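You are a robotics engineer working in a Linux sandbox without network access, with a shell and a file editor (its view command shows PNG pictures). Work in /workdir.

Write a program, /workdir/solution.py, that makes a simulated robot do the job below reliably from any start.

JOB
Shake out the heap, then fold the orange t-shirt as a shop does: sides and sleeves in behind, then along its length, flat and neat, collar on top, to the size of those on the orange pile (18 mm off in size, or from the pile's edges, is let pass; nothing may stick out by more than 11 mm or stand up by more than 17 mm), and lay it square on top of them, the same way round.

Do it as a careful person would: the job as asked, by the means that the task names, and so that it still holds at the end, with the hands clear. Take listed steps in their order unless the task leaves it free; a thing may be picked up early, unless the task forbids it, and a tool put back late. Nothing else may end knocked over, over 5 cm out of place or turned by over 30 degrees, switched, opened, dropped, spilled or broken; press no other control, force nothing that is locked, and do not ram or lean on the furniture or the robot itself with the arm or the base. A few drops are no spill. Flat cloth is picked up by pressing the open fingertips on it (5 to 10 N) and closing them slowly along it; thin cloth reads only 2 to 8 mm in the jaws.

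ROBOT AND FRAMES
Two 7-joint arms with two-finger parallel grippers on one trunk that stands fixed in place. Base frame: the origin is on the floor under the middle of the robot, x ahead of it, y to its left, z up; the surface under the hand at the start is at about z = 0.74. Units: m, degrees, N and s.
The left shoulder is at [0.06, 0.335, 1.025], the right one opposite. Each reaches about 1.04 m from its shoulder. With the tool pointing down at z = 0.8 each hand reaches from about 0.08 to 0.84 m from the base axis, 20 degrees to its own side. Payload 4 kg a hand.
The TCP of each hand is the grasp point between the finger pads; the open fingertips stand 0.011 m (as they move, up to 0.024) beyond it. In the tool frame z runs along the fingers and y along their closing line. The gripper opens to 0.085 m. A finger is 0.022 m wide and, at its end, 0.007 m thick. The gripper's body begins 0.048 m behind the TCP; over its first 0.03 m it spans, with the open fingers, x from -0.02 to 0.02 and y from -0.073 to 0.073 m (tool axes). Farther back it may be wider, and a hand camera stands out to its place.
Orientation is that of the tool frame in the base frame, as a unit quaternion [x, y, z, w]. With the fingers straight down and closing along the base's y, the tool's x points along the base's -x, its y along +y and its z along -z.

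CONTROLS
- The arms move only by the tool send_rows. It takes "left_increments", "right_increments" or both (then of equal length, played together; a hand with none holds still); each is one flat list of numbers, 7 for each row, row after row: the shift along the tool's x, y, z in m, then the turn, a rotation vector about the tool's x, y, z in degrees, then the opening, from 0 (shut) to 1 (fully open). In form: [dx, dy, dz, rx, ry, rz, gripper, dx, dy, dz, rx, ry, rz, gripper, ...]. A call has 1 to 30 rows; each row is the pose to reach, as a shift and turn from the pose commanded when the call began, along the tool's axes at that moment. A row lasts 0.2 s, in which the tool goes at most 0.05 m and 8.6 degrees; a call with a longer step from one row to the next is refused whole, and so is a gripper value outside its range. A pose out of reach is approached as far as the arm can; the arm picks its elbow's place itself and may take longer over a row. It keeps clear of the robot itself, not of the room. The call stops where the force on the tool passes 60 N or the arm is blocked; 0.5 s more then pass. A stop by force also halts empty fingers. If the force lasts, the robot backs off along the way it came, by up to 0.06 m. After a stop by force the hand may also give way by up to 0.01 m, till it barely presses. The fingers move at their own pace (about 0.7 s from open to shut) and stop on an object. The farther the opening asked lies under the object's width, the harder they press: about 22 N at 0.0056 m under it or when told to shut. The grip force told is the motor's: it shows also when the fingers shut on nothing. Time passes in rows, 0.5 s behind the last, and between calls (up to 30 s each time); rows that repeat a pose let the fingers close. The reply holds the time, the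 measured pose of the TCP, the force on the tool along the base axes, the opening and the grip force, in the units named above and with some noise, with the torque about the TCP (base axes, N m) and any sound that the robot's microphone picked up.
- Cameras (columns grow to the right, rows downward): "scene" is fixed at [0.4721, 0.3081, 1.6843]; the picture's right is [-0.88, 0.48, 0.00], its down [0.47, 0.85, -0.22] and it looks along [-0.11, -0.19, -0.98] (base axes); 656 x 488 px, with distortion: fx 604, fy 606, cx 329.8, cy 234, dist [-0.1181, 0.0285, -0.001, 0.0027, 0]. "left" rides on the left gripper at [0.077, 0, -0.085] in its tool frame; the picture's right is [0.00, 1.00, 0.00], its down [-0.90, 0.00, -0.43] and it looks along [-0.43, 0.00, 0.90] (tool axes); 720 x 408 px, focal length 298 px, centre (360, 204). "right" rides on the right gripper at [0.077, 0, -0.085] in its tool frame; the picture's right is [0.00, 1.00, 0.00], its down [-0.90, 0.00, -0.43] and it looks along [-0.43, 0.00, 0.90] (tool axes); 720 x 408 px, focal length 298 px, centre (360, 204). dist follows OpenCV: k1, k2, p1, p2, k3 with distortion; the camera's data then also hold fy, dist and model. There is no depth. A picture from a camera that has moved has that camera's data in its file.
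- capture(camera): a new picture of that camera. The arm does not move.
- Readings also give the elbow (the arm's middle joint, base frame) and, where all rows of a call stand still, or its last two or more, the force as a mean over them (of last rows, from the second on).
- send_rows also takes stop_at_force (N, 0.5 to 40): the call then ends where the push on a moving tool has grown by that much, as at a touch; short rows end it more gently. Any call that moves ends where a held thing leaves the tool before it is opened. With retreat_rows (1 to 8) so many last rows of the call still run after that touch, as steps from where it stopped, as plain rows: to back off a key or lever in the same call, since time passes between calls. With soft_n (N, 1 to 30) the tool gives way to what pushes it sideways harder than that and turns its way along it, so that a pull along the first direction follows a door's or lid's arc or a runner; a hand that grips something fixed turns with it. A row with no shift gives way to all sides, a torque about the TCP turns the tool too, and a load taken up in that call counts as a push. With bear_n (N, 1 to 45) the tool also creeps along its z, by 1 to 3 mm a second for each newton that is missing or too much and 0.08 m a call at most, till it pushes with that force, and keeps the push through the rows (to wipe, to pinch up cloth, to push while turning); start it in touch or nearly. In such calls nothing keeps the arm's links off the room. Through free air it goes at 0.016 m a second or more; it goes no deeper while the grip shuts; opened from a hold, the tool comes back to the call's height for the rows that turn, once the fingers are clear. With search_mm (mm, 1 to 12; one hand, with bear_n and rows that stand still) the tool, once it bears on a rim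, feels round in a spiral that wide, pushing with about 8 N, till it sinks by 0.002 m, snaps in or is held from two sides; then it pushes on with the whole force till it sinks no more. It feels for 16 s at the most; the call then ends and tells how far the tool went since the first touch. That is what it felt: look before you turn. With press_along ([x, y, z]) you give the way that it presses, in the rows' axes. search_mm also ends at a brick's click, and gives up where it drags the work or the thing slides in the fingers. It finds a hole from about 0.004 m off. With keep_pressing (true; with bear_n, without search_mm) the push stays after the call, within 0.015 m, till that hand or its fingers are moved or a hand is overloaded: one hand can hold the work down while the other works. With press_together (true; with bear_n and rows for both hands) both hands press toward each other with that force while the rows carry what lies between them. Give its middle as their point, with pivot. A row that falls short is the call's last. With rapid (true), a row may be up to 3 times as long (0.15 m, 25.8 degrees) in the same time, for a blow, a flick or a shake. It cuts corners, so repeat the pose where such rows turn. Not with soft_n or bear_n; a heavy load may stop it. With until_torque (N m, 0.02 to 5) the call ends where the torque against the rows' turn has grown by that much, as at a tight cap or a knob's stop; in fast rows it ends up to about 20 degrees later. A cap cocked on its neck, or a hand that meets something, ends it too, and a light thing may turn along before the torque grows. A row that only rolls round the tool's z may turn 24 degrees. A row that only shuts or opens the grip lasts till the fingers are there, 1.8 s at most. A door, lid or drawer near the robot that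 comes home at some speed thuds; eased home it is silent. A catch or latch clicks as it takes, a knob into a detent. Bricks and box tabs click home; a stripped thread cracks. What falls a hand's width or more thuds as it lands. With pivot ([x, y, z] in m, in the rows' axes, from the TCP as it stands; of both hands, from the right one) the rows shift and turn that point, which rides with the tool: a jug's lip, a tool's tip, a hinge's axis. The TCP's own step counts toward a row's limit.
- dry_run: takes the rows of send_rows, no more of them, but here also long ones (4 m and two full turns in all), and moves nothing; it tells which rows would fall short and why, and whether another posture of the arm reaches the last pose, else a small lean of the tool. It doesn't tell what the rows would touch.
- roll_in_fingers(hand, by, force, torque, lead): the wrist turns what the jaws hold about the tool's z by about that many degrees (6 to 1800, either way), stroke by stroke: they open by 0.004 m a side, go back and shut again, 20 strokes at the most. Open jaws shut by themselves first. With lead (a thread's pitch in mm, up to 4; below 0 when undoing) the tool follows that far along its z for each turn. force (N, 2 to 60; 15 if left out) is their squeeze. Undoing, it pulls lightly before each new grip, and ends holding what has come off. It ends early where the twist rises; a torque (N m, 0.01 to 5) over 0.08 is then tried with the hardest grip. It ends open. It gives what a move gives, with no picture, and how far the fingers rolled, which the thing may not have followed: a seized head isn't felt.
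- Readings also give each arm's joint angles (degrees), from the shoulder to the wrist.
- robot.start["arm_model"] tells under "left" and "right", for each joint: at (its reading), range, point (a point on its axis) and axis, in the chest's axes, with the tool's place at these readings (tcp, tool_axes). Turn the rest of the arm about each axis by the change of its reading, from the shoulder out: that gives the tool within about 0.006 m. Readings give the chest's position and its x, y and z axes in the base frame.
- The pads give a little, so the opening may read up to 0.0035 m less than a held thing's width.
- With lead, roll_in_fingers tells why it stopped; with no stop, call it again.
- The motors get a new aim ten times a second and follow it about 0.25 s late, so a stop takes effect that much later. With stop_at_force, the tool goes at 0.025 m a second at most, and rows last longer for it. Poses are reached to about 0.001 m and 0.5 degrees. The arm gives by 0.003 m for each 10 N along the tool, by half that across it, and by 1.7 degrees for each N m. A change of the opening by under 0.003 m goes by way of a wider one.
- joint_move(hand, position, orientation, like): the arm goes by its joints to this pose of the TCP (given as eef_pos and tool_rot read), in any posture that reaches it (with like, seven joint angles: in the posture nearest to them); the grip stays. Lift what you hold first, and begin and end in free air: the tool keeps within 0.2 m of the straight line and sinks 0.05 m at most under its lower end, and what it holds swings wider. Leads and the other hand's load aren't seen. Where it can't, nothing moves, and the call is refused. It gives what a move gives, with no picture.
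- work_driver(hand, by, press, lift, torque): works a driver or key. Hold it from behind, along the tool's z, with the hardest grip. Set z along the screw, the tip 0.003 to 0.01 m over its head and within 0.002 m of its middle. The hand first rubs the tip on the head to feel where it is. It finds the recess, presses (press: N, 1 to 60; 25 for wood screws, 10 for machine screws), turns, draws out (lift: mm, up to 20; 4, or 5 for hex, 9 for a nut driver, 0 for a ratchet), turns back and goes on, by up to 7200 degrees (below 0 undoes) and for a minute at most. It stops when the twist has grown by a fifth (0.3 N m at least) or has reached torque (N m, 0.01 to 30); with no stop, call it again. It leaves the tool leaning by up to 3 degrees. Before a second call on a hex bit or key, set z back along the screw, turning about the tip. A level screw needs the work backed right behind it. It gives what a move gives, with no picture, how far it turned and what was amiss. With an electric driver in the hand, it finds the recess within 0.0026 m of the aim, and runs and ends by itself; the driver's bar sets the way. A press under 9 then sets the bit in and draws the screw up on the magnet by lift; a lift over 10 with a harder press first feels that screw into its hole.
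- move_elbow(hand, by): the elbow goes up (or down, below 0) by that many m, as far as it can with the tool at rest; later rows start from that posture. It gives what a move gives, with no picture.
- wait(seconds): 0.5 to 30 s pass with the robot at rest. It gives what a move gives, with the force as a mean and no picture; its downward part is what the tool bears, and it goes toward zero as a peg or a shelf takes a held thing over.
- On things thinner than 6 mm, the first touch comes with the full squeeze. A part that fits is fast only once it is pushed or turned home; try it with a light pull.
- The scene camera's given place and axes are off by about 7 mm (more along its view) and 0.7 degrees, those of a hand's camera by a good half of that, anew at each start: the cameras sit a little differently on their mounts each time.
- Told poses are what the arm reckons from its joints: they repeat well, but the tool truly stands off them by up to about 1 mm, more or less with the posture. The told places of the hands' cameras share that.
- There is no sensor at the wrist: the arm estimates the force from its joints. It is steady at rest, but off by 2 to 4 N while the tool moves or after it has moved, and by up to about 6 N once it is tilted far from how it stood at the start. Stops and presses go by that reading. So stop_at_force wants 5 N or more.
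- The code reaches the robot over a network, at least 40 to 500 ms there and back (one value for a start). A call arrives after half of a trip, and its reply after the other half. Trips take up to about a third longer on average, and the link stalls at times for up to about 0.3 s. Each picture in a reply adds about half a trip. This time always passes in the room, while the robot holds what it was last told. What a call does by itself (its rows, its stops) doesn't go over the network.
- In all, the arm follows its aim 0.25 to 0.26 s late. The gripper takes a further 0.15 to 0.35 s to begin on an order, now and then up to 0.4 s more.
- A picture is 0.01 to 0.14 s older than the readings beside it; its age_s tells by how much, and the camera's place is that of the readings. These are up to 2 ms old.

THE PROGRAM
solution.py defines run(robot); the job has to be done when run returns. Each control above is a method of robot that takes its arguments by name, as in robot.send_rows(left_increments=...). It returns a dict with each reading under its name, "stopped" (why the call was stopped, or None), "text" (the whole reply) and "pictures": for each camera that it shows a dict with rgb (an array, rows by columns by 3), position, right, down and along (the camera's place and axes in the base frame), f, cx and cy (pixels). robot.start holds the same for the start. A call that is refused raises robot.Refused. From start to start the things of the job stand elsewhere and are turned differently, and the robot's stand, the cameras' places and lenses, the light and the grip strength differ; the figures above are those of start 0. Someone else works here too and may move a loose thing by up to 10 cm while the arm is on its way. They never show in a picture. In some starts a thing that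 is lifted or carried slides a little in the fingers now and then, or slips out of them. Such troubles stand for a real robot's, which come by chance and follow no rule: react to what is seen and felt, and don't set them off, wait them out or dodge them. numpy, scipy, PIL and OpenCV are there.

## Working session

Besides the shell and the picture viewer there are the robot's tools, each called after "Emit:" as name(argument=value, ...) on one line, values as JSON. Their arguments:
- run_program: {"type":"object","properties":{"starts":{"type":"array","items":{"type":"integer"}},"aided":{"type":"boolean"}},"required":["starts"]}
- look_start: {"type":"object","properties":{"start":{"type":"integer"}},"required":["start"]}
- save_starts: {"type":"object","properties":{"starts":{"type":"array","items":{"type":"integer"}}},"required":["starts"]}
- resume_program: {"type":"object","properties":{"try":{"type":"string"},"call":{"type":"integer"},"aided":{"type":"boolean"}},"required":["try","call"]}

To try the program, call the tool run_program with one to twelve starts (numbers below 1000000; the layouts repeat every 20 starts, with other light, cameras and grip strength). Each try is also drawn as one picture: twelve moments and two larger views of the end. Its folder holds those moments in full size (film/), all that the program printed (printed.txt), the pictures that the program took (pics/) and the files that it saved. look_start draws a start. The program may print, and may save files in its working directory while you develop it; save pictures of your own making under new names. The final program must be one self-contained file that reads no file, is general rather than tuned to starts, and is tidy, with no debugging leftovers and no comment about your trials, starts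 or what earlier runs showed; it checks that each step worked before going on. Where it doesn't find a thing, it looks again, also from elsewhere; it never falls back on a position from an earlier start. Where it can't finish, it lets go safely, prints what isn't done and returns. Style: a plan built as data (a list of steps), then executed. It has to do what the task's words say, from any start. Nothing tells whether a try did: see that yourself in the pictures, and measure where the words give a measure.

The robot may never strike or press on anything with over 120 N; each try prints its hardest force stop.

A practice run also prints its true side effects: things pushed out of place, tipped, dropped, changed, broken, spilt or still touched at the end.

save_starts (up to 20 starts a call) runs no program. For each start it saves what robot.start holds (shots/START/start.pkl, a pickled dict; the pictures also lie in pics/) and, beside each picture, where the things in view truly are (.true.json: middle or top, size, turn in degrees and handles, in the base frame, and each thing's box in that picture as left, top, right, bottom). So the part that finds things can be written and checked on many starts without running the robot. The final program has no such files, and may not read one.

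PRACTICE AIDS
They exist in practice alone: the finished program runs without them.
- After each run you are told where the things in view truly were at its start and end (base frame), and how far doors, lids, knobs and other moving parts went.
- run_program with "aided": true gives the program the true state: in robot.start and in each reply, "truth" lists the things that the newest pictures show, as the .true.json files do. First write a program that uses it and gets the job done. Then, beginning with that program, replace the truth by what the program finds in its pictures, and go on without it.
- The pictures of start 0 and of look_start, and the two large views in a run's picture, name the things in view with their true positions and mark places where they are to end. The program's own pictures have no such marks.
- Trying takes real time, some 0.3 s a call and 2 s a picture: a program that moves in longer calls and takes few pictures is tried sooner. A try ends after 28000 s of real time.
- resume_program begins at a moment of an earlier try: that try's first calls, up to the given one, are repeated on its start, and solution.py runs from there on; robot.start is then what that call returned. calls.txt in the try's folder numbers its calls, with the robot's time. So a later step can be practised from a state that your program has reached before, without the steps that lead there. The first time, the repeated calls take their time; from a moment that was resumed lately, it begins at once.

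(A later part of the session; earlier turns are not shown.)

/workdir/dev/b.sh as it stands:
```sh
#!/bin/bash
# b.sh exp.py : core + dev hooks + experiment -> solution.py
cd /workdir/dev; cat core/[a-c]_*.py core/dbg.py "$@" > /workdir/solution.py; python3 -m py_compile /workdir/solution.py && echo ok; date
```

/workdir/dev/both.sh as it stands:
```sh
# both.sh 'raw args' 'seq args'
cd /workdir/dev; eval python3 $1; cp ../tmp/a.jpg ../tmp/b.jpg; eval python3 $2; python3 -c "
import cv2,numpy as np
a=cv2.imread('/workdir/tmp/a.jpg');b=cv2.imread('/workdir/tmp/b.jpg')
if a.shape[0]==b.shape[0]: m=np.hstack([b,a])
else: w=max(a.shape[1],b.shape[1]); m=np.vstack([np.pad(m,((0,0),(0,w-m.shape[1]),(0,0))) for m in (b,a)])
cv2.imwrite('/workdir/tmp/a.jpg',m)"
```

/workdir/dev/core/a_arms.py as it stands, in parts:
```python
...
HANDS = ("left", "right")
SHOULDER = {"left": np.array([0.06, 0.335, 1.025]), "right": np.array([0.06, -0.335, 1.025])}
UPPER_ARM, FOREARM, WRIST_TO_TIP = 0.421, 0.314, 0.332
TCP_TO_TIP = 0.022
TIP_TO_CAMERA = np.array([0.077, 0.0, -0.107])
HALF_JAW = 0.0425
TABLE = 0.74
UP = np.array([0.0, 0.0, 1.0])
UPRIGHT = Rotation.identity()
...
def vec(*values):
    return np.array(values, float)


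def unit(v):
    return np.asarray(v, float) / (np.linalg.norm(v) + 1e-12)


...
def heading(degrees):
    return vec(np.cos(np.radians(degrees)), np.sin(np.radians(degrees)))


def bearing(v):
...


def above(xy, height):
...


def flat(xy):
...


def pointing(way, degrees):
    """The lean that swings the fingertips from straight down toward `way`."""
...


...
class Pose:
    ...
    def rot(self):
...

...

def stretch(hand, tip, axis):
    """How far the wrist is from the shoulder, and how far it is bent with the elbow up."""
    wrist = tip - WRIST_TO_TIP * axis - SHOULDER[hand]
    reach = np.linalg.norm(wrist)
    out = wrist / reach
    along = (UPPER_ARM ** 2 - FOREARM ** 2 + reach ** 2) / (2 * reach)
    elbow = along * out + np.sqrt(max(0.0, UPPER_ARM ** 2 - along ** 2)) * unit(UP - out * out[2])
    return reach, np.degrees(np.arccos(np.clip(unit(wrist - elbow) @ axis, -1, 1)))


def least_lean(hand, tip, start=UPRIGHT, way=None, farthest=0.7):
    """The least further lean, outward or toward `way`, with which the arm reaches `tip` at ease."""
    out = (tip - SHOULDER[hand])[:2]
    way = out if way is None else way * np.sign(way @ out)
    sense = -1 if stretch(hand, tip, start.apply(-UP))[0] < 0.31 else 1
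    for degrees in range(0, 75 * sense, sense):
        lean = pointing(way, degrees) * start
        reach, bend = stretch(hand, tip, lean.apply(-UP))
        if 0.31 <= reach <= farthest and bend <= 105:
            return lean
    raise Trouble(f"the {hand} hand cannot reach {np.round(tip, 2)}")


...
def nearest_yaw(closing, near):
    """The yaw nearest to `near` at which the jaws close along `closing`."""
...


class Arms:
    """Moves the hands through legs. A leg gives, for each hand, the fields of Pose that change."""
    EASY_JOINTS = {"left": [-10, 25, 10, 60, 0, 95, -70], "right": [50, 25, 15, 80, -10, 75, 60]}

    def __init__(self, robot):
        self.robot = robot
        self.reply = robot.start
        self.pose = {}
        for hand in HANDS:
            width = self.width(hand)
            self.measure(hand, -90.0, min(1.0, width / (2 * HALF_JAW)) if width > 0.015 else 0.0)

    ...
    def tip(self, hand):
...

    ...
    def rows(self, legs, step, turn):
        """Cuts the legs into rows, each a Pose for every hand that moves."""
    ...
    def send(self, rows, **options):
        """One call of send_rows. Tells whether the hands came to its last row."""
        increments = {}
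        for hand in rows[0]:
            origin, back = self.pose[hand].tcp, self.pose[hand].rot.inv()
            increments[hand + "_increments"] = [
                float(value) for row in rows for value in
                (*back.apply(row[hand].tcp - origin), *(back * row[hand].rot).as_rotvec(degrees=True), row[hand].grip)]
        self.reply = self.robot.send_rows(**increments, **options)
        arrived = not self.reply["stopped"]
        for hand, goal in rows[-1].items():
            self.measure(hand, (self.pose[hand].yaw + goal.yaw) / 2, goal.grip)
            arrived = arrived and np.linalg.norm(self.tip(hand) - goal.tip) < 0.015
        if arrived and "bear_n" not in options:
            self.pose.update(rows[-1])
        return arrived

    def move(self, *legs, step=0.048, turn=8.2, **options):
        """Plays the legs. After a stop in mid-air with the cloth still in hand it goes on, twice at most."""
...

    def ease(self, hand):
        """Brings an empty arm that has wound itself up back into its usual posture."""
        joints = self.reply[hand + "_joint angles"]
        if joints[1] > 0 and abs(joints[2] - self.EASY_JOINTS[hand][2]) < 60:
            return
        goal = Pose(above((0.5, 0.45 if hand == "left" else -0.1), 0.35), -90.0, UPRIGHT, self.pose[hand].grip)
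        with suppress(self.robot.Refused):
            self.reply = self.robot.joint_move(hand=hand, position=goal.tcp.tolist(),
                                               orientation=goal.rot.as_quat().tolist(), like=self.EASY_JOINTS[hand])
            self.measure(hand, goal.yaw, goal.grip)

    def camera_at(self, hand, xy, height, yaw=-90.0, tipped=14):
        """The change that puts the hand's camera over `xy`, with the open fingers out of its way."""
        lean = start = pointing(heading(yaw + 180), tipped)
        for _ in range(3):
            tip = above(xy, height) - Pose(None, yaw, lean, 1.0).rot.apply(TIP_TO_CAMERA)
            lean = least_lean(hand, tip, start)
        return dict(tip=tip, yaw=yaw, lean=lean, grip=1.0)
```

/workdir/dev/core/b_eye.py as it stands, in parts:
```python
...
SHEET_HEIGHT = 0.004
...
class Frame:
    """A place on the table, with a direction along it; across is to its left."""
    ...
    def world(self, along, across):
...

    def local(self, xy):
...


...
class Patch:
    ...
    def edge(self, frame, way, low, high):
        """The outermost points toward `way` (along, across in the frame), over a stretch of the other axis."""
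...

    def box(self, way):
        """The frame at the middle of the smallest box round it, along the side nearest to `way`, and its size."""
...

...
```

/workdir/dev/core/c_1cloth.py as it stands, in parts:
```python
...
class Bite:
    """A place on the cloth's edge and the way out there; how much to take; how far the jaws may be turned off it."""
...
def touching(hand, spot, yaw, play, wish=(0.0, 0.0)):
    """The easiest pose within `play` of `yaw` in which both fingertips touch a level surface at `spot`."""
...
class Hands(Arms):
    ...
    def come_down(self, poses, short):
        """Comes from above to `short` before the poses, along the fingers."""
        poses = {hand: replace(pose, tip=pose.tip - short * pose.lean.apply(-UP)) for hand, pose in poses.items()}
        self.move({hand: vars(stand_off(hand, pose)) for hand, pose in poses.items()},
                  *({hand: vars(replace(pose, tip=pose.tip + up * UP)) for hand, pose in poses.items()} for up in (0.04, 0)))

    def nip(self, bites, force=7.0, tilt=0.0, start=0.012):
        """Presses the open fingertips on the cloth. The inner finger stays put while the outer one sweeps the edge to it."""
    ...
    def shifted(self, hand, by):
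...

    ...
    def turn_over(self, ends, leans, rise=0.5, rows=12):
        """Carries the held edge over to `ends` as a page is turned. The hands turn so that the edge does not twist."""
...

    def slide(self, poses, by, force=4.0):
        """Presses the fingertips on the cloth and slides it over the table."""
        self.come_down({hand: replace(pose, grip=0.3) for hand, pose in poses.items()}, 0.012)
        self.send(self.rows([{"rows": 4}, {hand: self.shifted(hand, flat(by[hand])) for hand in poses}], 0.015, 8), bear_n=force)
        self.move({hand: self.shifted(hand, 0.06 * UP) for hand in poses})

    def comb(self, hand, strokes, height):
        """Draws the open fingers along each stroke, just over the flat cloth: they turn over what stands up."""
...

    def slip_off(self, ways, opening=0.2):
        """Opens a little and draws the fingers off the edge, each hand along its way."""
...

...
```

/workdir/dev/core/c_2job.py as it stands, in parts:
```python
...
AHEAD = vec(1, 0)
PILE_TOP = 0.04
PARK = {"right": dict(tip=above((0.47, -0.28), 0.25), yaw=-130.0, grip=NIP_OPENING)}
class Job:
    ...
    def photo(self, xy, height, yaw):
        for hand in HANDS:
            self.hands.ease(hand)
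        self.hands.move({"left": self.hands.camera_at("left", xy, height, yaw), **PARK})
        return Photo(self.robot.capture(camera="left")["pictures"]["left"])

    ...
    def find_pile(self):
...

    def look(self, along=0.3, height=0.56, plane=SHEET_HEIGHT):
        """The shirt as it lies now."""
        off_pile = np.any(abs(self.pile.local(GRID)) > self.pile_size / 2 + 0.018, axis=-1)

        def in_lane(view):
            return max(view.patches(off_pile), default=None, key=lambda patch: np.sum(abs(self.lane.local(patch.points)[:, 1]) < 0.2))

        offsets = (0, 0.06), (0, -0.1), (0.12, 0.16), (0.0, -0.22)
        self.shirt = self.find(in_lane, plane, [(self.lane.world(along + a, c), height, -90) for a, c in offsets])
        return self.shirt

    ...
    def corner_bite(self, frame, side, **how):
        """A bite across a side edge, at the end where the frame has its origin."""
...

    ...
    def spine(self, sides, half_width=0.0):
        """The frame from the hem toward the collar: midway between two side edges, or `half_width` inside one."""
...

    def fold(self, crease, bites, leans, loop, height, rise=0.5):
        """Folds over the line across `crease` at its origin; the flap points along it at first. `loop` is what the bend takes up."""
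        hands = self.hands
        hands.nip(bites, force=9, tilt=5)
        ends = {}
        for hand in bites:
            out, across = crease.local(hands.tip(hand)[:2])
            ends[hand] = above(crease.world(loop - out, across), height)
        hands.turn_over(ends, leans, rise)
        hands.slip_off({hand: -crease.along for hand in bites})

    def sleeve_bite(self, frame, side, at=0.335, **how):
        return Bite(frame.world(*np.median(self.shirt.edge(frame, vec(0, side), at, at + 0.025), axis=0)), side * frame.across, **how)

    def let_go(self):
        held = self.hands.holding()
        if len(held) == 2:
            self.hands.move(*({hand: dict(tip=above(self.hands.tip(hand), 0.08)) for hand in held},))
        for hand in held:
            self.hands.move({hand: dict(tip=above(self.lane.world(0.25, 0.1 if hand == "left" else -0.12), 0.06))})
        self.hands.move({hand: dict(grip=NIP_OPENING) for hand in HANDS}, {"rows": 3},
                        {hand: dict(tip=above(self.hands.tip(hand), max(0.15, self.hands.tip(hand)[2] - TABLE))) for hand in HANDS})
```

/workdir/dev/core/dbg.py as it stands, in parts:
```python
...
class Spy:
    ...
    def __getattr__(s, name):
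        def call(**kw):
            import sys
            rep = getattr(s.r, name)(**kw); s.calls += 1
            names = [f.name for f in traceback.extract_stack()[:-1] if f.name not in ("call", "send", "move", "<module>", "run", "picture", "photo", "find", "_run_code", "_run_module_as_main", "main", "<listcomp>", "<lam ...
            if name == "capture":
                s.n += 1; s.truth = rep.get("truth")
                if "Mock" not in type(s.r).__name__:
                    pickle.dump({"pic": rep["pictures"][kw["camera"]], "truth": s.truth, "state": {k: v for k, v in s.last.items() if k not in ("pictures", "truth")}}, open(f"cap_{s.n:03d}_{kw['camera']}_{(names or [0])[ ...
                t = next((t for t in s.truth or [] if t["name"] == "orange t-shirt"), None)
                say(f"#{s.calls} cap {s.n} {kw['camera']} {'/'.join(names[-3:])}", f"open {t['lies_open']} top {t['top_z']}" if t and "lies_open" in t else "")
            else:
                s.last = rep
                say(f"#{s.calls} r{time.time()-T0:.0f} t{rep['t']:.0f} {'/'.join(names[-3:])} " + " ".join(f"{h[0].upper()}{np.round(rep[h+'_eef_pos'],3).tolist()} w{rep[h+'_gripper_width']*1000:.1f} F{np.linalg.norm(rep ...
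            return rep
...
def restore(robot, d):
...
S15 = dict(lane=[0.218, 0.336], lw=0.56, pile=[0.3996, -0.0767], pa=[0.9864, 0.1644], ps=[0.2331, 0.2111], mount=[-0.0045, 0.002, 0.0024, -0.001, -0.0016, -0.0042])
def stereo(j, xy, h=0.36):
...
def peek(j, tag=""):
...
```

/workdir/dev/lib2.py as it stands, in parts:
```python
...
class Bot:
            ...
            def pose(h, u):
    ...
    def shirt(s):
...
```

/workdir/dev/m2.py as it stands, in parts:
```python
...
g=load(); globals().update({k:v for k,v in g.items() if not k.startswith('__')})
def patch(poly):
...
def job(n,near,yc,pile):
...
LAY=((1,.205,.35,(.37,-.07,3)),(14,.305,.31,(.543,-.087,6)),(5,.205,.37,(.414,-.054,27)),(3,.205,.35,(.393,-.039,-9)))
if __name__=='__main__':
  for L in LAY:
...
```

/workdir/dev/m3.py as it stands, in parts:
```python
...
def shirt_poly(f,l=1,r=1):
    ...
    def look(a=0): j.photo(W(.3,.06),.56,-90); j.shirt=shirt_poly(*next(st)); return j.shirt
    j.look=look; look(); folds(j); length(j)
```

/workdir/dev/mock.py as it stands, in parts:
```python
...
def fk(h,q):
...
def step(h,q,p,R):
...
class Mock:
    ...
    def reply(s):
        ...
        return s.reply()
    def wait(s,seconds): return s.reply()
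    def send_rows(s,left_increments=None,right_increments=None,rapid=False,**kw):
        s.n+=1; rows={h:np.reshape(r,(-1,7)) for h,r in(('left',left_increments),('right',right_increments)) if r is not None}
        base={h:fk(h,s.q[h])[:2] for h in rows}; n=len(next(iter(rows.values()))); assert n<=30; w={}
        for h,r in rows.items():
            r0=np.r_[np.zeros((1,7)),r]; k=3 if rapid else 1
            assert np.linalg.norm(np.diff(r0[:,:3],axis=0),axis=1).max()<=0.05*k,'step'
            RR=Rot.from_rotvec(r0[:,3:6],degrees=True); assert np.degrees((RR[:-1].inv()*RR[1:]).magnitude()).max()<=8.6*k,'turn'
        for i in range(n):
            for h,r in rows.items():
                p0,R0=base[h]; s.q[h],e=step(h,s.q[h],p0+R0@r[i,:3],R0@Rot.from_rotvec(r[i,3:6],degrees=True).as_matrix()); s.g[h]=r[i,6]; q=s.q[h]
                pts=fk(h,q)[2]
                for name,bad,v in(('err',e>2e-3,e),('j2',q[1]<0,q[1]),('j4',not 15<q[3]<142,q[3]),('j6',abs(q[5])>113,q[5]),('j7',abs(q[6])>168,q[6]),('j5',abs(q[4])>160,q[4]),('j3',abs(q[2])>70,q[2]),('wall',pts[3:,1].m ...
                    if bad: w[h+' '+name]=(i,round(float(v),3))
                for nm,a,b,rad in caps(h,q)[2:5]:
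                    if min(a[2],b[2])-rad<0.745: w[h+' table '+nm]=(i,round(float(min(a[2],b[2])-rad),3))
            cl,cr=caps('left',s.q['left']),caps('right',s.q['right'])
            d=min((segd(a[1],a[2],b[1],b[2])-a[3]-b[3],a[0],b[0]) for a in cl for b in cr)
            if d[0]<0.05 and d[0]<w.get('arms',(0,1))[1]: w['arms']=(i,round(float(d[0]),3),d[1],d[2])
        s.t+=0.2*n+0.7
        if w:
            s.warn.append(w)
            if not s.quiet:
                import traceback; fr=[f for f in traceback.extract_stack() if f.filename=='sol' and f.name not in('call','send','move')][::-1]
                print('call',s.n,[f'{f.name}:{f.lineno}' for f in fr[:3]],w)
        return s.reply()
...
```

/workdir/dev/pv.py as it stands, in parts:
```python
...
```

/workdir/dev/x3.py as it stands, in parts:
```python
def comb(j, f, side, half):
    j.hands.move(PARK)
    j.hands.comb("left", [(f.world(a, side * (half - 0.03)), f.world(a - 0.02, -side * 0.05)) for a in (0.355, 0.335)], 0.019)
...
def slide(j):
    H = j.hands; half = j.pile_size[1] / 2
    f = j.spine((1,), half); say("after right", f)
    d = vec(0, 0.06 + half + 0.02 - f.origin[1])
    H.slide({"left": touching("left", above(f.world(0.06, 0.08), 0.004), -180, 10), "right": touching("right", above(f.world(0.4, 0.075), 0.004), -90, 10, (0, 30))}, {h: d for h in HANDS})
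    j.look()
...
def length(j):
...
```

```bash
cd /workdir/dev; cut -c1-200 ../runs/033_start15/log.txt | grep -v '^  ' | grep -v 'stereo\|look'; sh both.sh "seq.py 033 15 look -c 6 -H 300 -b 0.18,0.8,-0.0,0.6" "hm.py 033 15 -b 0.22,0.76,0.05,0.46 -c 6"
```

```text
#3 r3 t207 comb R[0.47, -0.279, 1.012] w38.4 F2 
#4 r16 t212 comb/comb L[0.388, 0.388, 0.831] w38.8 F2 
#5 r27 t215 comb/comb L[0.408, 0.386, 0.831] w38.8 F3 
after right Frame(origin=array([0.71998883, 0.32376537]), along=array([-0.99886814,  0.04756515]))
#12 r40 t225 slide/slide/come_down L[0.655, 0.248, 0.777] w25.8 F1 R[0.317, 0.261, 0.778] w25.5 F1 
#13 r60 t228 slide/slide L[0.657, 0.11, 0.768] w25.8 F4 R[0.32, 0.146, 0.768] w25.8 F28 
#14 r67 t229 slide/slide L[0.656, 0.109, 0.824] w25.8 F1 R[0.318, 0.139, 0.811] w25.5 F1 
Traceback (most recent call last):
<run_path>.Trouble: a move fell short (out of reach)

033_start15 cap_002 h pct 10/50/90/99 [ 0.  3. 15. 64.]
```

View /workdir/tmp/a.jpg

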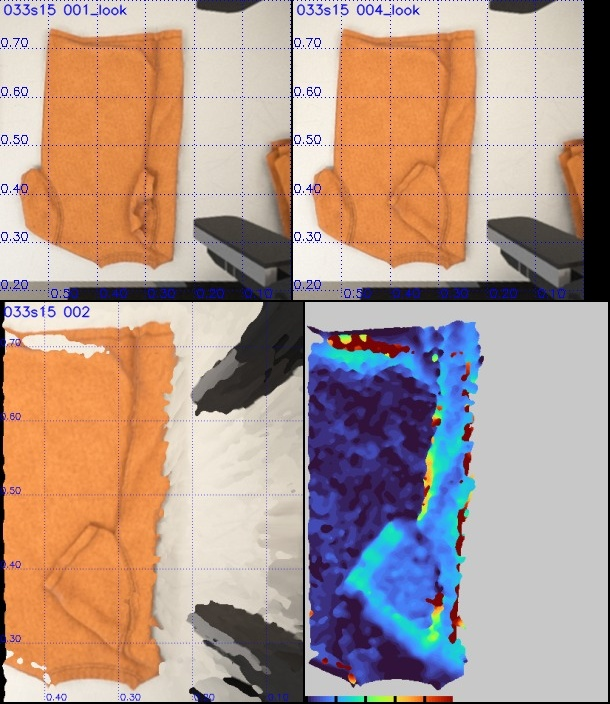

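```bash
cd /workdir/dev; grep -A1 '^#15' ../runs/033_start15/log.txt | cut -c1-400; grep -n "t229\|t228" ../runs/033_start15/log.txt | cut -c1-100; grep '^  File' ../runs/033_start15/log.txt | cut -c1-120; cat ../runs/033_start15/calls.txt | tail -3;  grep '^#1[456]' ../runs/032_start15/log.txt | cut -c1-400
```

```text
14:#13 r60 t228 slide/slide L[0.657, 0.11, 0.768] w25.8 F4 R[0.32, 0.146, 0.768] w25.8 F28 
15:#14 r67 t229 slide/slide L[0.656, 0.109, 0.824] w25.8 F1 R[0.318, 0.139, 0.811] w25.5 F1 
  File "solution.py", line 769, in run
  File "solution.py", line 812, in main
  File "solution.py", line 797, in slide
  File "solution.py", line 505, in slide
  File "solution.py", line 197, in move
110 224.8 s send_rows
111 228.2 s send_rows
112 229.2 s send_rows
#14 r87 t233 slide/slide L[0.614, 0.156, 0.768] w25.5 F5 R[0.342, 0.371, 0.768] w25.5 F13 
#15 r92 t234 slide/slide L[0.613, 0.157, 0.825] w25.5 F3 R[0.341, 0.366, 0.814] w25.1 F3 
```

```bash
cd /workdir/dev; python3 - <<'E'
p='core/a_arms.py'; s=open(p).read()
s=s.replace('''            origin, back = self.pose[hand].tcp, self.pose[hand].rot.inv()
''','''            rot = self.pose[hand].rot
            origin, back = self.pose[hand].tcp + self.pushed_in[hand] * rot.apply(UP), rot.inv()
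''')
s=s.replace('''            arrived = arrived and np.linalg.norm(self.tip(hand) - goal.tip) < 0.015
        if arrived and "bear_n" not in options:
            self.pose.update(rows[-1])
''','''            self.pushed_in[hand] = GIVE_PER_NEWTON * options.get("bear_n", 0.0)
            arrived = arrived and np.linalg.norm(self.tip(hand) - goal.tip) < 0.015
''')
s=s.replace('''        self.pose = {}
''','''        self.pose = {}
        self.pushed_in = dict.fromkeys(HANDS, 0.0)
''')
s=s.replace('''HALF_JAW = 0.0425
''','''HALF_JAW = 0.0425
GIVE_PER_NEWTON = 0.0003
''')
open(p,'w').write(s)
E
sed -i 's/, -90, 10, (0, 30))}/, -90, 10)}/' x3.py; sed -i 's/^    j = restore(robot, S15); j.look(); f = .*/    j = restore(robot, S15); j.hands.move({h: j.hands.shifted(h, 0.03 * UP) for h in HANDS}); j.look(); left_fold(j); length(j)/' x3.py; sh b.sh x3.py; python3 m3.py 2>&1 | cut -c1-220 | head -24
```

```text
ok
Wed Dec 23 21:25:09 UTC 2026
-- (1, 0.205, 0.35, (0.37, -0.07, 3))
call 10 ['come_down:455', 'slide:505', 'slide:799'] {'arms': (11, 0.019, 'upper', 'fore')}
call 11 ['slide:506', 'slide:799', 'folds:807'] {'arms': (3, 0.036, 'upper', 'fore')}
call 14 ['come_down:455', 'nip:464', 'fold:726'] {'arms': (15, 0.044, 'upper', 'fore')}
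-- (14, 0.305, 0.31, (0.543, -0.087, 6))
call 2 ['come_down:455', 'nip:464', 'fold:726'] {'arms': (11, 0.041, 'fore', 'fore')}
call 3 ['nip:467', 'fold:726', 'right_fold:793'] {'arms': (7, 0.047, 'fore', 'fore')}
call 10 ['come_down:455', 'slide:505', 'slide:799'] {'arms': (12, -0.0, 'upper', 'fore')}
call 11 ['slide:506', 'slide:799', 'folds:807'] {'arms': (3, 0.014, 'upper', 'fore')}
call 12 ['slide:507', 'slide:799', 'folds:807'] {'left j4': (1, 7.822), 'arms': (1, 0.024, 'upper', 'wrist')}
-- (5, 0.205, 0.37, (0.414, -0.054, 27))
call 10 ['come_down:455', 'slide:505', 'slide:799'] {'arms': (12, 0.015, 'upper', 'fore')}
call 11 ['slide:506', 'slide:799', 'folds:807'] {'arms': (3, 0.032, 'upper', 'fore')}
call 14 ['come_down:455', 'nip:464', 'fold:726'] {'arms': (15, 0.043, 'upper', 'fore')}
call 24 ['come_down:455', 'nip:464', 'fold:726'] {'right wall': (11, -0.401)}
-- (3, 0.205, 0.35, (0.393, -0.039, -9))
call 10 ['come_down:455', 'slide:505', 'slide:799'] {'arms': (11, 0.011, 'upper', 'fore')}
call 11 ['slide:506', 'slide:799', 'folds:807'] {'arms': (3, 0.031, 'upper', 'fore')}
call 14 ['come_down:455', 'nip:464', 'fold:726'] {'arms': (15, 0.046, 'upper', 'fore')}
call 21 ['photo:572', 'left_fold:806', 'folds:807'] {'left j3': (9, 70.818)}
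call 24 ['come_down:455', 'nip:464', 'fold:726'] {'right wall': (9, -0.401)}
call 26 ['turn_over:501', 'fold:731', 'length:810'] {'left j3': (14, -71.781)}
```

```bash
cd /workdir/dev; python3 - <<'E'
p='core/c_1cloth.py'; s=open(p).read()
s=s.replace('''        self.send(self.rows([{"rows": 4}, {hand: self.shifted(hand, flat(by[hand])) for hand in poses}], 0.015, 8), bear_n=force)
        self.move({hand: self.shifted(hand, 0.06 * UP) for hand in poses})
''','''        self.send(self.rows([{"rows": 6, **{hand: {} for hand in poses}}], 0.015, 8), bear_n=force)
        self.move({"step": 0.02, **{hand: self.shifted(hand, flat(by[hand]) - self.pushed_in[hand] * UP) for hand in poses}})
        self.move({hand: self.shifted(hand, 0.06 * UP) for hand in poses})
''').replace("by, force=4.0)","by, force=6.0)")
open(p,'w').write(s)
E
sed -i 's/above(f.world(0.4, 0.075), 0.004), -90, 10)}/above(f.world(0.4, 0.075), 0.004), -90, 10, (0, 30))}/' x3.py; sed -i 's/^    j = restore(robot, S15); j.hands.move.*/    j = restore(robot, S15); j.look(); slide(j); left_fold(j); length(j)/' x3.py; sh b.sh x3.py; grep -n capture ../runs/033_start15/calls.txt | tail -2
```

```text
ok
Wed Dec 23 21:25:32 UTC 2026
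107:107 218.7 s capture
109:109 220.6 s capture
```

Emit:
resume_program(try="033_start15", call=109, aided=true)

```text
start 15: the program ran to its end; ended at 259 s after 15 calls; force stops 0; side effects: none; picture: runs/034_start15/film.png
truly, at the start (base frame, m): orange t-shirt middle [0.436, 0.308, 0.776], its own corners (two of the hem, then the upper outer ends) [[0.509, 0.304, 0.743], [0.424, 0.287, 0.76], [0.42, 0.409, 0.741], [0.49, 0.231, 0.741]], the middle of its top edge [0.343, 0.356, 0.742], 17% lying open; folded orange t-shirt middle [0.394, -0.072, 0.771], turned -79.0 degrees; folded orange t-shirt middle [0.405, -0.059, 0.75], turned -82.0 degrees; pink wiping cloth middle [0.575, 0.759, 0.766], its own corners [[0.61, 0.67, 0.754], [0.599, 0.741, 0.745], [0.541, 0.881, 0.786], [0.613, 0.7, 0.777]], 24% lying open
truly, at the end (base frame, m): orange t-shirt middle [0.479, 0.208, 0.748], its own corners (two of the hem, then the upper outer ends) [[0.731, 0.234, 0.758], [0.72, 0.135, 0.752], [0.379, 0.267, 0.752], [0.405, 0.212, 0.775]], the middle of its top edge [0.261, 0.237, 0.742], 51% lying open; folded orange t-shirt middle [0.394, -0.072, 0.771], turned -79.0 degrees; folded orange t-shirt middle [0.405, -0.059, 0.75], turned -82.0 degrees; shirt tub middle [0.612, -0.364, 0.775], turned 1.0 degrees
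EXC Trouble('a move fell short (stopped in row 17 (right hand): the arm was blocked (upper arm on someth
```

```bash
cd /workdir/dev; cut -c1-200 ../runs/034_start15/log.txt | grep -v '^  ' | grep -v 'stereo\|cap'; sh both.sh "seq.py 034 15 look -c 6 -H 300 -b 0.18,0.8,-0.0,0.6" "hm.py 034 15 -b 0.22,0.76,0.05,0.4 -c 6"
```

```text
#1 r35 t222 look L[0.522, 0.342, 1.198] w85.1 F2 R[0.47, -0.28, 1.012] w38.4 F2 
after right Frame(origin=array([0.72095919, 0.32318386]), along=array([-0.99875234,  0.04993762]))
#3 r43 t226 slide/slide/come_down L[0.658, 0.247, 0.778] w25.8 F2 R[0.314, 0.261, 0.78] w25.5 F2 
#4 r53 t228 slide/slide L[0.658, 0.248, 0.769] w25.8 F3 R[0.315, 0.266, 0.771] w25.5 F1 
#5 r65 t230 slide/slide L[0.658, 0.11, 0.768] w25.8 F1 R[0.315, 0.127, 0.771] w25.5 F1 
#6 r72 t231 slide/slide L[0.658, 0.11, 0.827] w25.8 F1 R[0.314, 0.128, 0.831] w25.5 F1 
#7 r76 t234 slide/look L[0.521, 0.341, 1.199] w85.1 F2 R[0.471, -0.28, 1.011] w37.6 F3 
#9 r78 t236 slide/look L[0.535, 0.176, 1.204] w85.1 F3 R[0.47, -0.281, 1.012] w37.6 F3 
slid Frame(origin=array([0.72610725, 0.18485801]), along=array([-0.99227788,  0.12403473]))
#11 r89 t242 fold/nip/come_down L[0.721, 0.367, 0.773] w38.8 F3 R[0.402, 0.454, 0.772] w37.6 F3 
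#12 r113 t245 left_fold/fold/nip L[0.73, 0.347, 0.767] w2.7 F6 R[0.424, 0.447, 0.765] w2.3 F5 
#13 r150 t252 left_fold/fold/turn_over L[0.716, 0.241, 0.77] w2.7 F1 R[0.402, 0.198, 0.773] w2.3 F2 
#14 r168 t255 left_fold/fold/slip_off L[0.711, 0.201, 0.841] w16.7 F3 R[0.396, 0.158, 0.843] w17.5 F2 
#15 r173 t259 left_fold/comb R[0.459, -0.222, 0.999] w38.8 F2 STOP stopped in row 17 (right hand): the arm was blocked (upper arm on something outside); the commanded pose is no
Traceback (most recent call last):
<run_path>.Trouble: a move fell short (stopped in row 17 (right hand): the arm was blocked (upper arm on something outside); the commanded pose is now the measured one)
Traceback (most recent call last):
  File "/workdir/dev/hm.py", line 30, in <module>
    mont(ims,min(a.c,len(ims)),a.H,labels=lab)
    ~~~~^^^^^^^^^^^^^^^^^^^^^^^^^^^^^^^^^^^^^^
  File "/workdir/dev/mont.py", line 5, in mont
    w=max(m.shape[1] for m in ims)
ValueError: max() iterable argument is empty
```

View /workdir/tmp/a.jpg

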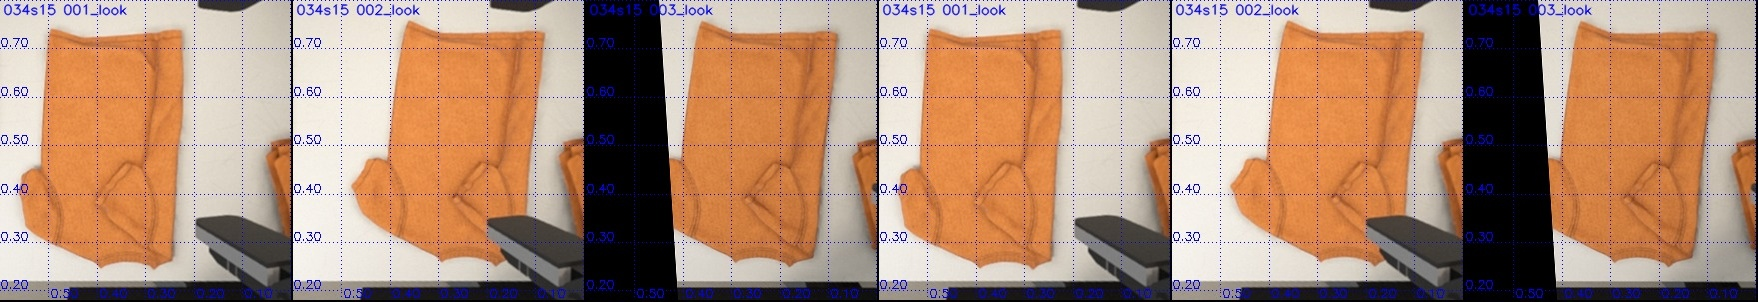

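```bash
cd /workdir/dev; python3 - <<'E'
p='mock.py'; s=open(p).read()
s=s.replace('''    def wait(s''','''    def move_elbow(s,hand,by):
        q=np.array(s.q[hand],float); p,R,pts,_=fk(hand,q); goal=pts[3][2]+by
        for _ in range(150):
            a,Q,pts,ax=fk(hand,q); J=np.r_[np.cross(ax,a-pts).T,ax.T]; n=np.linalg.svd(J)[2][-1]
            dz=np.cross(ax[:3],pts[3]-pts[:3])[:,2]@n[:3]
            if abs(dz)<0.004 or pts[3][2]>=goal: break
            q,_=step(hand,q+np.sign(dz)*n*1.5,p,R)
        s.q[hand]=q; s.t+=1.5; s.elb=getattr(s,'elb',0)+1
        return s.reply()
    def wait(s''').replace("pts[3:,1].min()<-0.40","pts[3:,1].min()<-0.37")
open(p,'w').write(s)
p='core/a_arms.py'; s=open(p).read()
s=s.replace('''def stretch(hand, tip, axis):
    """How far the wrist is from the shoulder, and how far it is bent with the elbow up."""
    wrist = tip - WRIST_TO_TIP * axis - SHOULDER[hand]
    reach = np.linalg.norm(wrist)
    out = wrist / reach
    along = (UPPER_ARM ** 2 - FOREARM ** 2 + reach ** 2) / (2 * reach)
    elbow = along * out + np.sqrt(max(0.0, UPPER_ARM ** 2 - along ** 2)) * unit(UP - out * out[2])
    return reach, np.degrees(np.arccos(np.clip(unit(wrist - elbow) @ axis, -1, 1)))
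''','''def highest_elbow(wrist):
    """Where the elbow is at its highest; both it and the wrist are reckoned from the shoulder."""
    reach, out = np.linalg.norm(wrist), unit(wrist)
    along = (UPPER_ARM ** 2 - FOREARM ** 2 + reach ** 2) / (2 * reach)
    return along * out + np.sqrt(max(0.0, UPPER_ARM ** 2 - along ** 2)) * unit(UP - out * out[2])


def stretch(hand, tip, axis):
    """How far the wrist is from the shoulder, and how far it is bent with the elbow up."""
    wrist = tip - WRIST_TO_TIP * axis - SHOULDER[hand]
    return np.linalg.norm(wrist), np.degrees(np.arccos(np.clip(unit(wrist - highest_elbow(wrist)) @ axis, -1, 1)))
''')
a=s.index('    def ease(self'); b=s.index('    def camera_at')
s=s[:a]+'''    def ease(self, hands=HANDS):
        """Raises an elbow that has drifted out to the side, where it could meet the room or the other arm."""
        for hand in hands:
            pose, elbow = self.pose[hand], self.reply[hand + "_elbow"] - SHOULDER[hand]
            top = highest_elbow(pose.tip - WRIST_TO_TIP * pose.rot.apply(UP) - SHOULDER[hand])
            if np.linalg.norm(top - elbow) > 0.06 and top[2] > elbow[2] + 0.003:
                with suppress(self.robot.Refused):
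                    self.reply = self.robot.move_elbow(hand=hand, by=float(top[2] - elbow[2] + 0.01))

'''+s[b:]
s=s.replace('''    EASY_JOINTS = {"left": [-10, 25, 10, 60, 0, 95, -70], "right": [50, 25, 15, 80, -10, 75, 60]}
''','')
open(p,'w').write(s)
p='core/c_2job.py'; s=open(p).read()
s=s.replace('''        for hand in HANDS:
            self.hands.ease(hand)
''','''        self.hands.ease()
''')
open(p,'w').write(s)
p='core/c_1cloth.py'; s=open(p).read()
s=s.replace('''        poses = {hand: replace(pose, tip=pose.tip - short''','''        self.ease(poses)
        poses = {hand: replace(pose, tip=pose.tip - short''')
open(p,'w').write(s)
p='core/dbg.py'; s=open(p).read()
s=s.replace('''F{np.linalg.norm(rep[h+'_force']):.0f}" for''','''F{np.linalg.norm(rep[h+'_force']):.0f}" + (f" E{np.round(rep[h+'_elbow'],2).tolist()}" if name == "move_elbow" or rep[h+'_elbow'][1] < -0.35 else "") for''')
open(p,'w').write(s)
E
sed -i 's/    j.hands.move(PARK)/    j.hands.ease(); j.hands.move(PARK)/' x3.py; sed -i 's/j.look=look; look(); folds(j); length(j)/j.look=look; look(); folds(j); length(j); print(m.elb)/' m3.py; sh b.sh x3.py; python3 m3.py 2>&1 | cut -c1-220 | head -34; python3 m2.py 2>&1 | cut -c1-220 | head -40
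```

```text
ok
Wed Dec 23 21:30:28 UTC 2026
-- (1, 0.205, 0.35, (0.37, -0.07, 3))
call 15 ['come_down:456', 'nip:465', 'fold:727'] {'arms': (15, 0.045, 'upper', 'fore')}
call 27 ['turn_over:502', 'fold:732', 'length:811'] {'left j3': (13, -71.372)}
call 29 ['photo:573', 'length:812'] {'right j7': (22, 214.101), 'right j5': (22, -170.919)}
call 30 ['photo:573', 'stereo:781', 'length:812'] {'right j7': (6, 214.101), 'right j5': (6, -170.919)}
call 31 ['photo:573', 'stereo:781', 'length:812'] {'right j7': (2, 214.101), 'right j5': (2, -170.919)}
8
-- (14, 0.305, 0.31, (0.543, -0.087, 6))
call 13 ['slide:509', 'slide:800', 'folds:808'] {'left j4': (1, 8.292)}
call 29 ['photo:573', 'length:812'] {'right j3': (24, 74.359)}
9
-- (5, 0.205, 0.37, (0.414, -0.054, 27))
call 1 ['photo:573'] {'left j2': (1, -1.416), 'left j3': (14, -70.24), 'left j6': (15, 114.834)}
call 15 ['come_down:456', 'nip:465', 'fold:727'] {'arms': (15, 0.046, 'upper', 'fore')}
call 27 ['turn_over:502', 'fold:732', 'length:811'] {'left j3': (13, -71.709)}
call 29 ['photo:573', 'length:812'] {'right j7': (22, 213.953), 'right j5': (22, -170.768)}
call 30 ['photo:573', 'stereo:781', 'length:812'] {'right j7': (7, 213.953), 'right j5': (7, -170.768)}
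call 31 ['photo:573', 'stereo:781', 'length:812'] {'right j7': (2, 213.953), 'right j5': (2, -170.768)}
10
-- (3, 0.205, 0.35, (0.393, -0.039, -9))
call 15 ['come_down:456', 'nip:465', 'fold:727'] {'arms': (15, 0.045, 'upper', 'fore')}
call 27 ['turn_over:502', 'fold:732', 'length:811'] {'left j3': (13, -70.94)}
call 29 ['photo:573', 'length:812'] {'right j7': (22, 214.186), 'right j5': (22, -171.005)}
call 30 ['photo:573', 'stereo:781', 'length:812'] {'right j7': (6, 214.186), 'right j5': (6, -171.005)}
call 31 ['photo:573', 'stereo:781', 'length:812'] {'right j7': (2, 214.186), 'right j5': (2, -171.005)}
9
-- (1, 0.205, 0.35, (0.37, -0.07, 3))
Traceback (most recent call last):
  File "/workdir/dev/m2.py", line 27, in <module>
    j.look=look; j.lay_flat(); print('t',m.t)
                 ~~~~~~~~~~^^
  File "sol", line 700, in lay_flat
  File "sol", line 685, in corner_bite
AttributeError: 'NoneType' object has no attribute 'edge'
```

```bash
cd /workdir/dev; cat > m4.py <<'E'
exec(open('/workdir/dev/m3.py').read().split("if __name__")[0])
L=LAY[0]; m,j=job(*L); f2=Frame(vec(0.73,0.19),heading(182))
def look(a=0): j.photo(j.lane.world(.3,.06),.56,-90); j.shirt=shirt_poly(f2,0,0); return j.shirt
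j.look=look; look(); sr=m.send_rows; me=m.move_elbow
def s(**k):
    r=sr(**k); print(m.n,[round(v) for v in m.q['left']],[round(v) for v in m.q['right']]); return r
def e(**k):
    r=me(**k); print('elbow',k,[round(v) for v in m.q[k['hand']]]); return r
m.send_rows=s; m.move_elbow=e; length(j)
E
python3 m4.py | cut -c1-200
```

```text
Traceback (most recent call last):
  File "/workdir/dev/m4.py", line 1, in <module>
    exec(open('/workdir/dev/m3.py').read().split("if __name__")[0])
    ~~~~^^^^^^^^^^^^^^^^^^^^^^^^^^^^^^^^^^^^^^^^^^^^^^^^^^^^^^^^^^^
  File "<string>", line 1
    exec(open('/workdir/dev/m2.py').read().split("
                                                 ^
SyntaxError: unterminated string literal (detected at line 1)
```

```bash
cd /workdir/dev; sed -i '1s/.*/exec(open("\/workdir\/dev\/m3.py").read().split("\\nif __name__")[0])/' m4.py; python3 m4.py | cut -c1-200
```

```text
elbow {'hand': 'right', 'by': 0.014996795231442752} [18, 16, 15, 94, -4, 70, 48]
2 [-16, 73, -32, 42, 6, 74, 89] [18, 80, -7, 24, -31, 68, 76]
3 [-17, 70, -32, 50, 6, 70, 88] [18, 76, -8, 35, -32, 62, 79]
4 [-11, 36, -30, 132, 15, 35, 53] [68, 39, -12, 134, -50, -32, 75]
5 [-18, 22, -40, 134, 5, 46, 58] [81, 25, -5, 133, -78, -23, 97]
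elbow {'hand': 'left', 'by': 0.02068907015123849} [8, 17, -7, 135, -9, 46, 76]
call 6 ['photo:573', 'length:812'] {'right j7': (22, 216.84), 'right j5': (22, -173.702)}
6 [20, 20, 24, 57, 6, 103, -86] [-8, 18, -20, 93, -174, -70, 217]
call 7 ['photo:573', 'stereo:781', 'length:812'] {'right j7': (6, 216.84), 'right j5': (6, -173.702)}
7 [52, 8, 8, 101, 9, 81, -136] [-8, 18, -20, 93, -174, -70, 217]
call 8 ['photo:573', 'stereo:781', 'length:812'] {'right j7': (2, 216.84), 'right j5': (2, -173.702)}
8 [44, 18, 12, 88, 8, 82, -124] [-8, 18, -20, 93, -174, -70, 217]
```

```bash
cd /workdir/dev; python3 - <<'E'
p='core/a_arms.py'; s=open(p).read()
s=s.replace("[0] < 0.31 else 1","[0] < NEAREST else 1").replace("if 0.31 <= reach","if NEAREST <= reach").replace("TCP_TO_TIP = 0.022","NEAREST = 0.28\nTCP_TO_TIP = 0.022")
open(p,'w').write(s)
p='core/c_1cloth.py'; s=open(p).read()
s=s.replace('''self.come_down({hand: replace(pose, grip=0.3) for hand, pose in poses.items()}, 0.012)
        self.send(self.rows([{"rows": 6,''','''self.come_down({hand: replace(pose, grip=0.3) for hand, pose in poses.items()}, 0.012)
        self.send(self.rows([{"rows": 10,''')
open(p,'w').write(s)
p='core/c_2job.py'; s=open(p).read()
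a=s.index('    def fold(self'); b=s.index('    def let_go')
s=s[:a]+'''    def fold(self, crease, bites, leans, loop, height, rise=0.5):
        """Folds over the line across `crease` at its origin; the flap points along it at first. `loop` is what the bend takes up."""
        hands = self.hands
        hands.nip(bites, force=9, tilt=5)
        ends = {}
        for hand in bites:
            out, across = crease.local(hands.tip(hand)[:2])
            ends[hand] = above(crease.world(loop - out, across), height)
        hands.turn_over(ends, leans, rise)
        hands.slip_off({hand: -crease.along for hand in bites})

    def sleeve_bite(self, frame, side, at=0.335, **how):
        return Bite(frame.world(*np.median(self.shirt.edge(frame, vec(0, side), at, at + 0.025), axis=0)), side * frame.across, **how)

    def comb_sleeve(self, frame, side):
        self.hands.ease()
        self.hands.move(PARK)
        self.hands.comb("left", [(frame.world(along, side * (self.half_width - 0.03)), frame.world(along - 0.02, -side * 0.05))
                                 for along in (0.355, 0.335)], 0.019)

    @property
    def half_width(self):
        return self.pile_size[1] / 2

    def fold_right(self):
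        frame = self.spine((1, -1))
        out = frame.across
        bites = {"left": self.corner_bite(frame, 1, depth=0.02), "right": self.sleeve_bite(frame, 1)}
        leans = {"left": pointing(AHEAD + 1.2 * out, 35), "right": pointing(-out, 15)}
        self.fold(Frame(frame.world(0, self.half_width), out), bites, leans, 0.012, 0.018)
        self.comb_sleeve(frame, 1)
        self.look()

    def slide_over(self):
        """Slides the shirt up to the pile, where the right hand reaches the left sleeve. That sleeve trails out flat."""
        frame = self.spine((1,), self.half_width)
        beside = max(self.pile.world(*self.pile_size / 2 * (end, 1))[1] for end in (1, -1))
        goal = Frame(vec(max(0.79, self.lane.origin[0] + 0.53), beside + self.half_width + 0.04), -AHEAD)
        spots = {"left": (0.06, 0.08), "right": (0.39, 0.075)}
        poses = {"left": touching("left", above(frame.world(*spots["left"]), 0.004), -180, 10, (20, 0)),
                 "right": touching("right", above(frame.world(*spots["right"]), 0.004), -90, 10, (0, 30))}
        self.hands.slide(poses, {hand: goal.world(*spot) - frame.world(*spot) for hand, spot in spots.items()})
        self.look(0.35, across=-0.1)

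    def fold_left(self):
        frame = self.spine((1,), self.half_width)
        out = -frame.across
        bites = {"left": self.corner_bite(frame, -1, depth=0.02, lean=(40, 0)),
                 "right": self.sleeve_bite(frame, -1, play=60, lean=45 * heading(50))}
        leans = {"left": pointing(AHEAD + 0.7 * out, 40), "right": pointing(out, 45)}
        self.fold(Frame(frame.world(0, -self.half_width), out), bites, leans, 0.012, 0.018)
        self.comb_sleeve(frame, -1)
        self.look(0.35, across=-0.15)

    def end_bites(self, frame, depth):
        """Bites near both corners of the end where the frame has its origin, with the hands leaning apart."""
        bites = {}
        for hand, side in zip(HANDS, (1, -1)):
            across = side * np.sign(frame.along[0]) * (self.half_width - 0.025)
            along = np.median(self.shirt.edge(frame, vec(-1, 0), across - 0.012, across + 0.012)[:, 0])
            bites[hand] = Bite(frame.world(along, across), -frame.along, depth, 40, (0, -25 * side))
        return bites

    def fold_length(self):
        frame = self.spine((1, -1))
        hem_goal = frame.local(self.shirt.points)[:, 0].max() - 0.005
        leans = {hand: pointing(side * frame.across, 25) for hand, side in zip(HANDS, (1, -1))}
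        self.fold(Frame(frame.world(hem_goal / 2, 0), -frame.along), self.end_bites(frame, 0.028), leans, 0.0, 0.02, 0.33)
        self.look(0.22, 0.44, 0.012, across=-0.15)

    def lay_on_pile(self):
        """Lifts the packet by its open end, so that it hangs shut, and lays it over onto the pile, fold first."""
        hands = self.hands
        self.find_pile()
        packet = self.shirt.box(AHEAD)[0]
        packet.origin = packet.world(packet.local(self.shirt.points)[:, 0].min(), 0)
        hands.nip(self.end_bites(packet, 0.04), force=10, tilt=5)
        grips = {hand: packet.local(hands.tip(hand)[:2]) for hand in HANDS}
        yaws = {hand: hands.pose[hand].yaw - bearing(packet.along) for hand in HANDS}

        def held(frame, along, height, turned):
            leg = {}
            for hand, (inset, across) in grips.items():
                tip = above(frame.world(along + inset * (1 - 2 * turned), across), height)
                skew = yaws[hand] - nearest_yaw(AHEAD, yaws[hand])
                leg[hand] = dict(tip=tip, yaw=yaws[hand] - 2 * skew * turned + bearing(frame.along),
                                 lean=least_lean(hand, tip, pointing(-across * frame.across, 25)))
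            return leg

        end = self.pile_size[0] / 2 + 0.005
        hands.move(held(packet, 0.02, 0.08, 0), held(packet, 0.09, 0.2, 0.25), held(packet, 0.17, 0.31, 0.5))
        peek(self)
        hands.move(held(self.pile, -end - 0.02, 0.31, 0.5), {"rows": 4}, held(self.pile, -end - 0.02, PILE_TOP + 0.19, 0.5))
        peek(self)
        hands.move(held(self.pile, -0.06, PILE_TOP + 0.17, 0.6), held(self.pile, 0.04, PILE_TOP + 0.11, 0.8),
                   held(self.pile, end - 0.025, PILE_TOP + 0.05, 1), held(self.pile, end, PILE_TOP + 0.014, 1), step=0.03)
        peek(self)
        hands.slip_off({hand: self.pile.along for hand in HANDS})

'''+s[b:]
s=s.replace('''def look(self, along=0.3, height=0.56, plane=SHEET_HEIGHT):''','''def look(self, along=0.3, height=0.56, plane=SHEET_HEIGHT, across=0.0):''').replace("self.lane.world(along + a, c), height","self.lane.world(along + a, across + c), height")
open(p,'w').write(s)
E
cat > x3.py <<'E'
def main(robot):
    j = restore(robot, S15); j.look(); j.slide_over(); j.fold_left(); stereo(j, (0.55, 0.2), 0.5); j.fold_length(); stereo(j, (0.42, 0.2), 0.4)
    j.lay_on_pile(); stereo(j, j.pile.origin, 0.4)
E
cat > m3.py <<'E'
exec(open('/workdir/dev/m2.py').read().split("\nif __name__")[0])
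g['say']=lambda *a:None; g['peek']=lambda *a:None
def shirt_poly(f,l=1,r=1,a0=0):
    P=[(0,.172),(.29,.181),(.289,.2),(.38,.245),(.42,.184),(.468,.1),(.495,.054)]; F=[(a0,.105),(.465,.105),(.495,.054)]
    return patch([f.world(a,c) for a,c in (P if l else F)]+[f.world(a,-c) for a,c in (P if r else F)[::-1]])
def show(m):
    sr=m.send_rows; me=m.move_elbow
    def s(**k):
        r=sr(**k); print(m.n,[round(v) for v in m.q['left']],[round(v) for v in m.q['right']]); return r
    def e(**k):
        r=me(**k); print('elbow',k['hand'],[round(v) for v in m.q[k['hand']]]); return r
    m.send_rows=s; m.move_elbow=e
if __name__=='__main__':
  for L in LAY[:int(sys.argv[1]) if len(sys.argv)>1 else 9]:
    print('--',L); m,j=job(*L); W=j.lane.world; j.mount_known=True
    if len(sys.argv)>2: show(m)
    y=max(j.pile.world(*j.pile_size/2*(e,1))[1] for e in (1,-1))+.145
    f=Frame(W(max(.51,.73-L[1]),-.025),heading(182)); f2=Frame(vec(max(.79,L[1]+.53),y),heading(180)); st=iter([(f,1,1),(f,0,1),(f2,0,1),(f2,0,0),(f2,0,0,.25),(f2,0,0)])
    def look(a=.3,h=.56,p=0,across=0): j.photo(W(a,.06+across),h,-90); j.shirt=shirt_poly(*next(st)); return j.shirt
    j.look=look; j.find_pile=lambda: j.photo(j.pile.origin+(0,.06),.44,-180); look(); j.fold_right(); j.slide_over(); j.fold_left(); j.fold_length(); j.lay_on_pile(); j.find_pile(); print(m.elb, m.t)
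E
sh b.sh x3.py; python3 m3.py 2>&1 | cut -c1-220 | head -44
```

```text
ok
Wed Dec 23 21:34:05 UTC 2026
-- (1, 0.205, 0.35, (0.37, -0.07, 3))
call 29 ['come_down:457', 'nip:466', 'lay_on_pile:801'] {'left j2': (7, -0.508), 'left j7': (16, 183.773)}
call 30 ['nip:469', 'lay_on_pile:801'] {'left j7': (9, 178.482), 'arms': (7, 0.049, 'cam', 'cam')}
call 32 ['lay_on_pile:817'] {'arms': (13, 0.048, 'cam', 'cam'), 'left j2': (13, -1.122), 'right j2': (13, -12.269), 'right wall': (13, -0.379)}
call 33 ['lay_on_pile:819'] {'right j2': (1, -3.637), 'arms': (3, 0.048, 'cam', 'cam')}
call 34 ['slip_off:522', 'lay_on_pile:822'] {'arms': (0, 0.049, 'cam', 'cam')}
7 130.8
-- (14, 0.305, 0.31, (0.543, -0.087, 6))
call 29 ['come_down:457', 'nip:466', 'lay_on_pile:801'] {'arms': (15, 0.05, 'cam', 'cam')}
call 30 ['nip:469', 'lay_on_pile:801'] {'arms': (9, 0.05, 'cam', 'cam')}
call 32 ['lay_on_pile:817'] {'arms': (12, 0.05, 'cam', 'cam')}
call 33 ['lay_on_pile:819'] {'arms': (11, 0.05, 'cam', 'cam')}
call 34 ['slip_off:522', 'lay_on_pile:822'] {'arms': (3, 0.05, 'cam', 'cam')}
9 132.6
-- (5, 0.205, 0.37, (0.414, -0.054, 27))
call 1 ['photo:574'] {'left j2': (1, -1.416), 'left j3': (14, -70.24), 'left j6': (15, 114.834)}
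call 23 ['come_down:457', 'nip:466', 'fold:728'] {'left j4': (25, 14.961)}
call 24 ['nip:469', 'fold:728', 'fold_length:792'] {'left j4': (3, 14.961)}
call 29 ['come_down:457', 'nip:466', 'lay_on_pile:801'] {'left j2': (6, -1.09), 'left j7': (15, 181.596), 'arms': (15, 0.05, 'cam', 'cam')}
call 30 ['nip:469', 'lay_on_pile:801'] {'left j7': (9, 176.849), 'arms': (9, 0.05, 'cam', 'cam')}
call 32 ['lay_on_pile:817'] {'arms': (4, 0.044, 'cam', 'cam'), 'left j2': (12, -0.937)}
call 33 ['lay_on_pile:819'] {'arms': (11, 0.05, 'cam', 'cam')}
call 34 ['slip_off:522', 'lay_on_pile:822'] {'arms': (5, 0.05, 'cam', 'cam')}
8 131.70000000000002
-- (3, 0.205, 0.35, (0.393, -0.039, -9))
call 23 ['come_down:457', 'nip:466', 'fold:728'] {'left j4': (24, 13.111)}
call 29 ['come_down:457', 'nip:466', 'lay_on_pile:801'] {'left j2': (7, -0.762), 'left j7': (15, 187.024), 'arms': (15, 0.05, 'cam', 'cam')}
call 30 ['nip:469', 'lay_on_pile:801'] {'left j7': (9, 182.041), 'arms': (9, 0.05, 'cam', 'cam')}
call 32 ['lay_on_pile:817'] {'left j2': (11, -2.824), 'right j2': (12, -10.608), 'arms': (12, 0.05, 'cam', 'cam'), 'right wall': (12, -0.375)}
call 33 ['lay_on_pile:819'] {'right j2': (2, -0.201), 'arms': (11, 0.05, 'cam', 'cam')}
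call 34 ['slip_off:522', 'lay_on_pile:822'] {'arms': (8, 0.05, 'cam', 'cam')}
7 130.40000000000003
```

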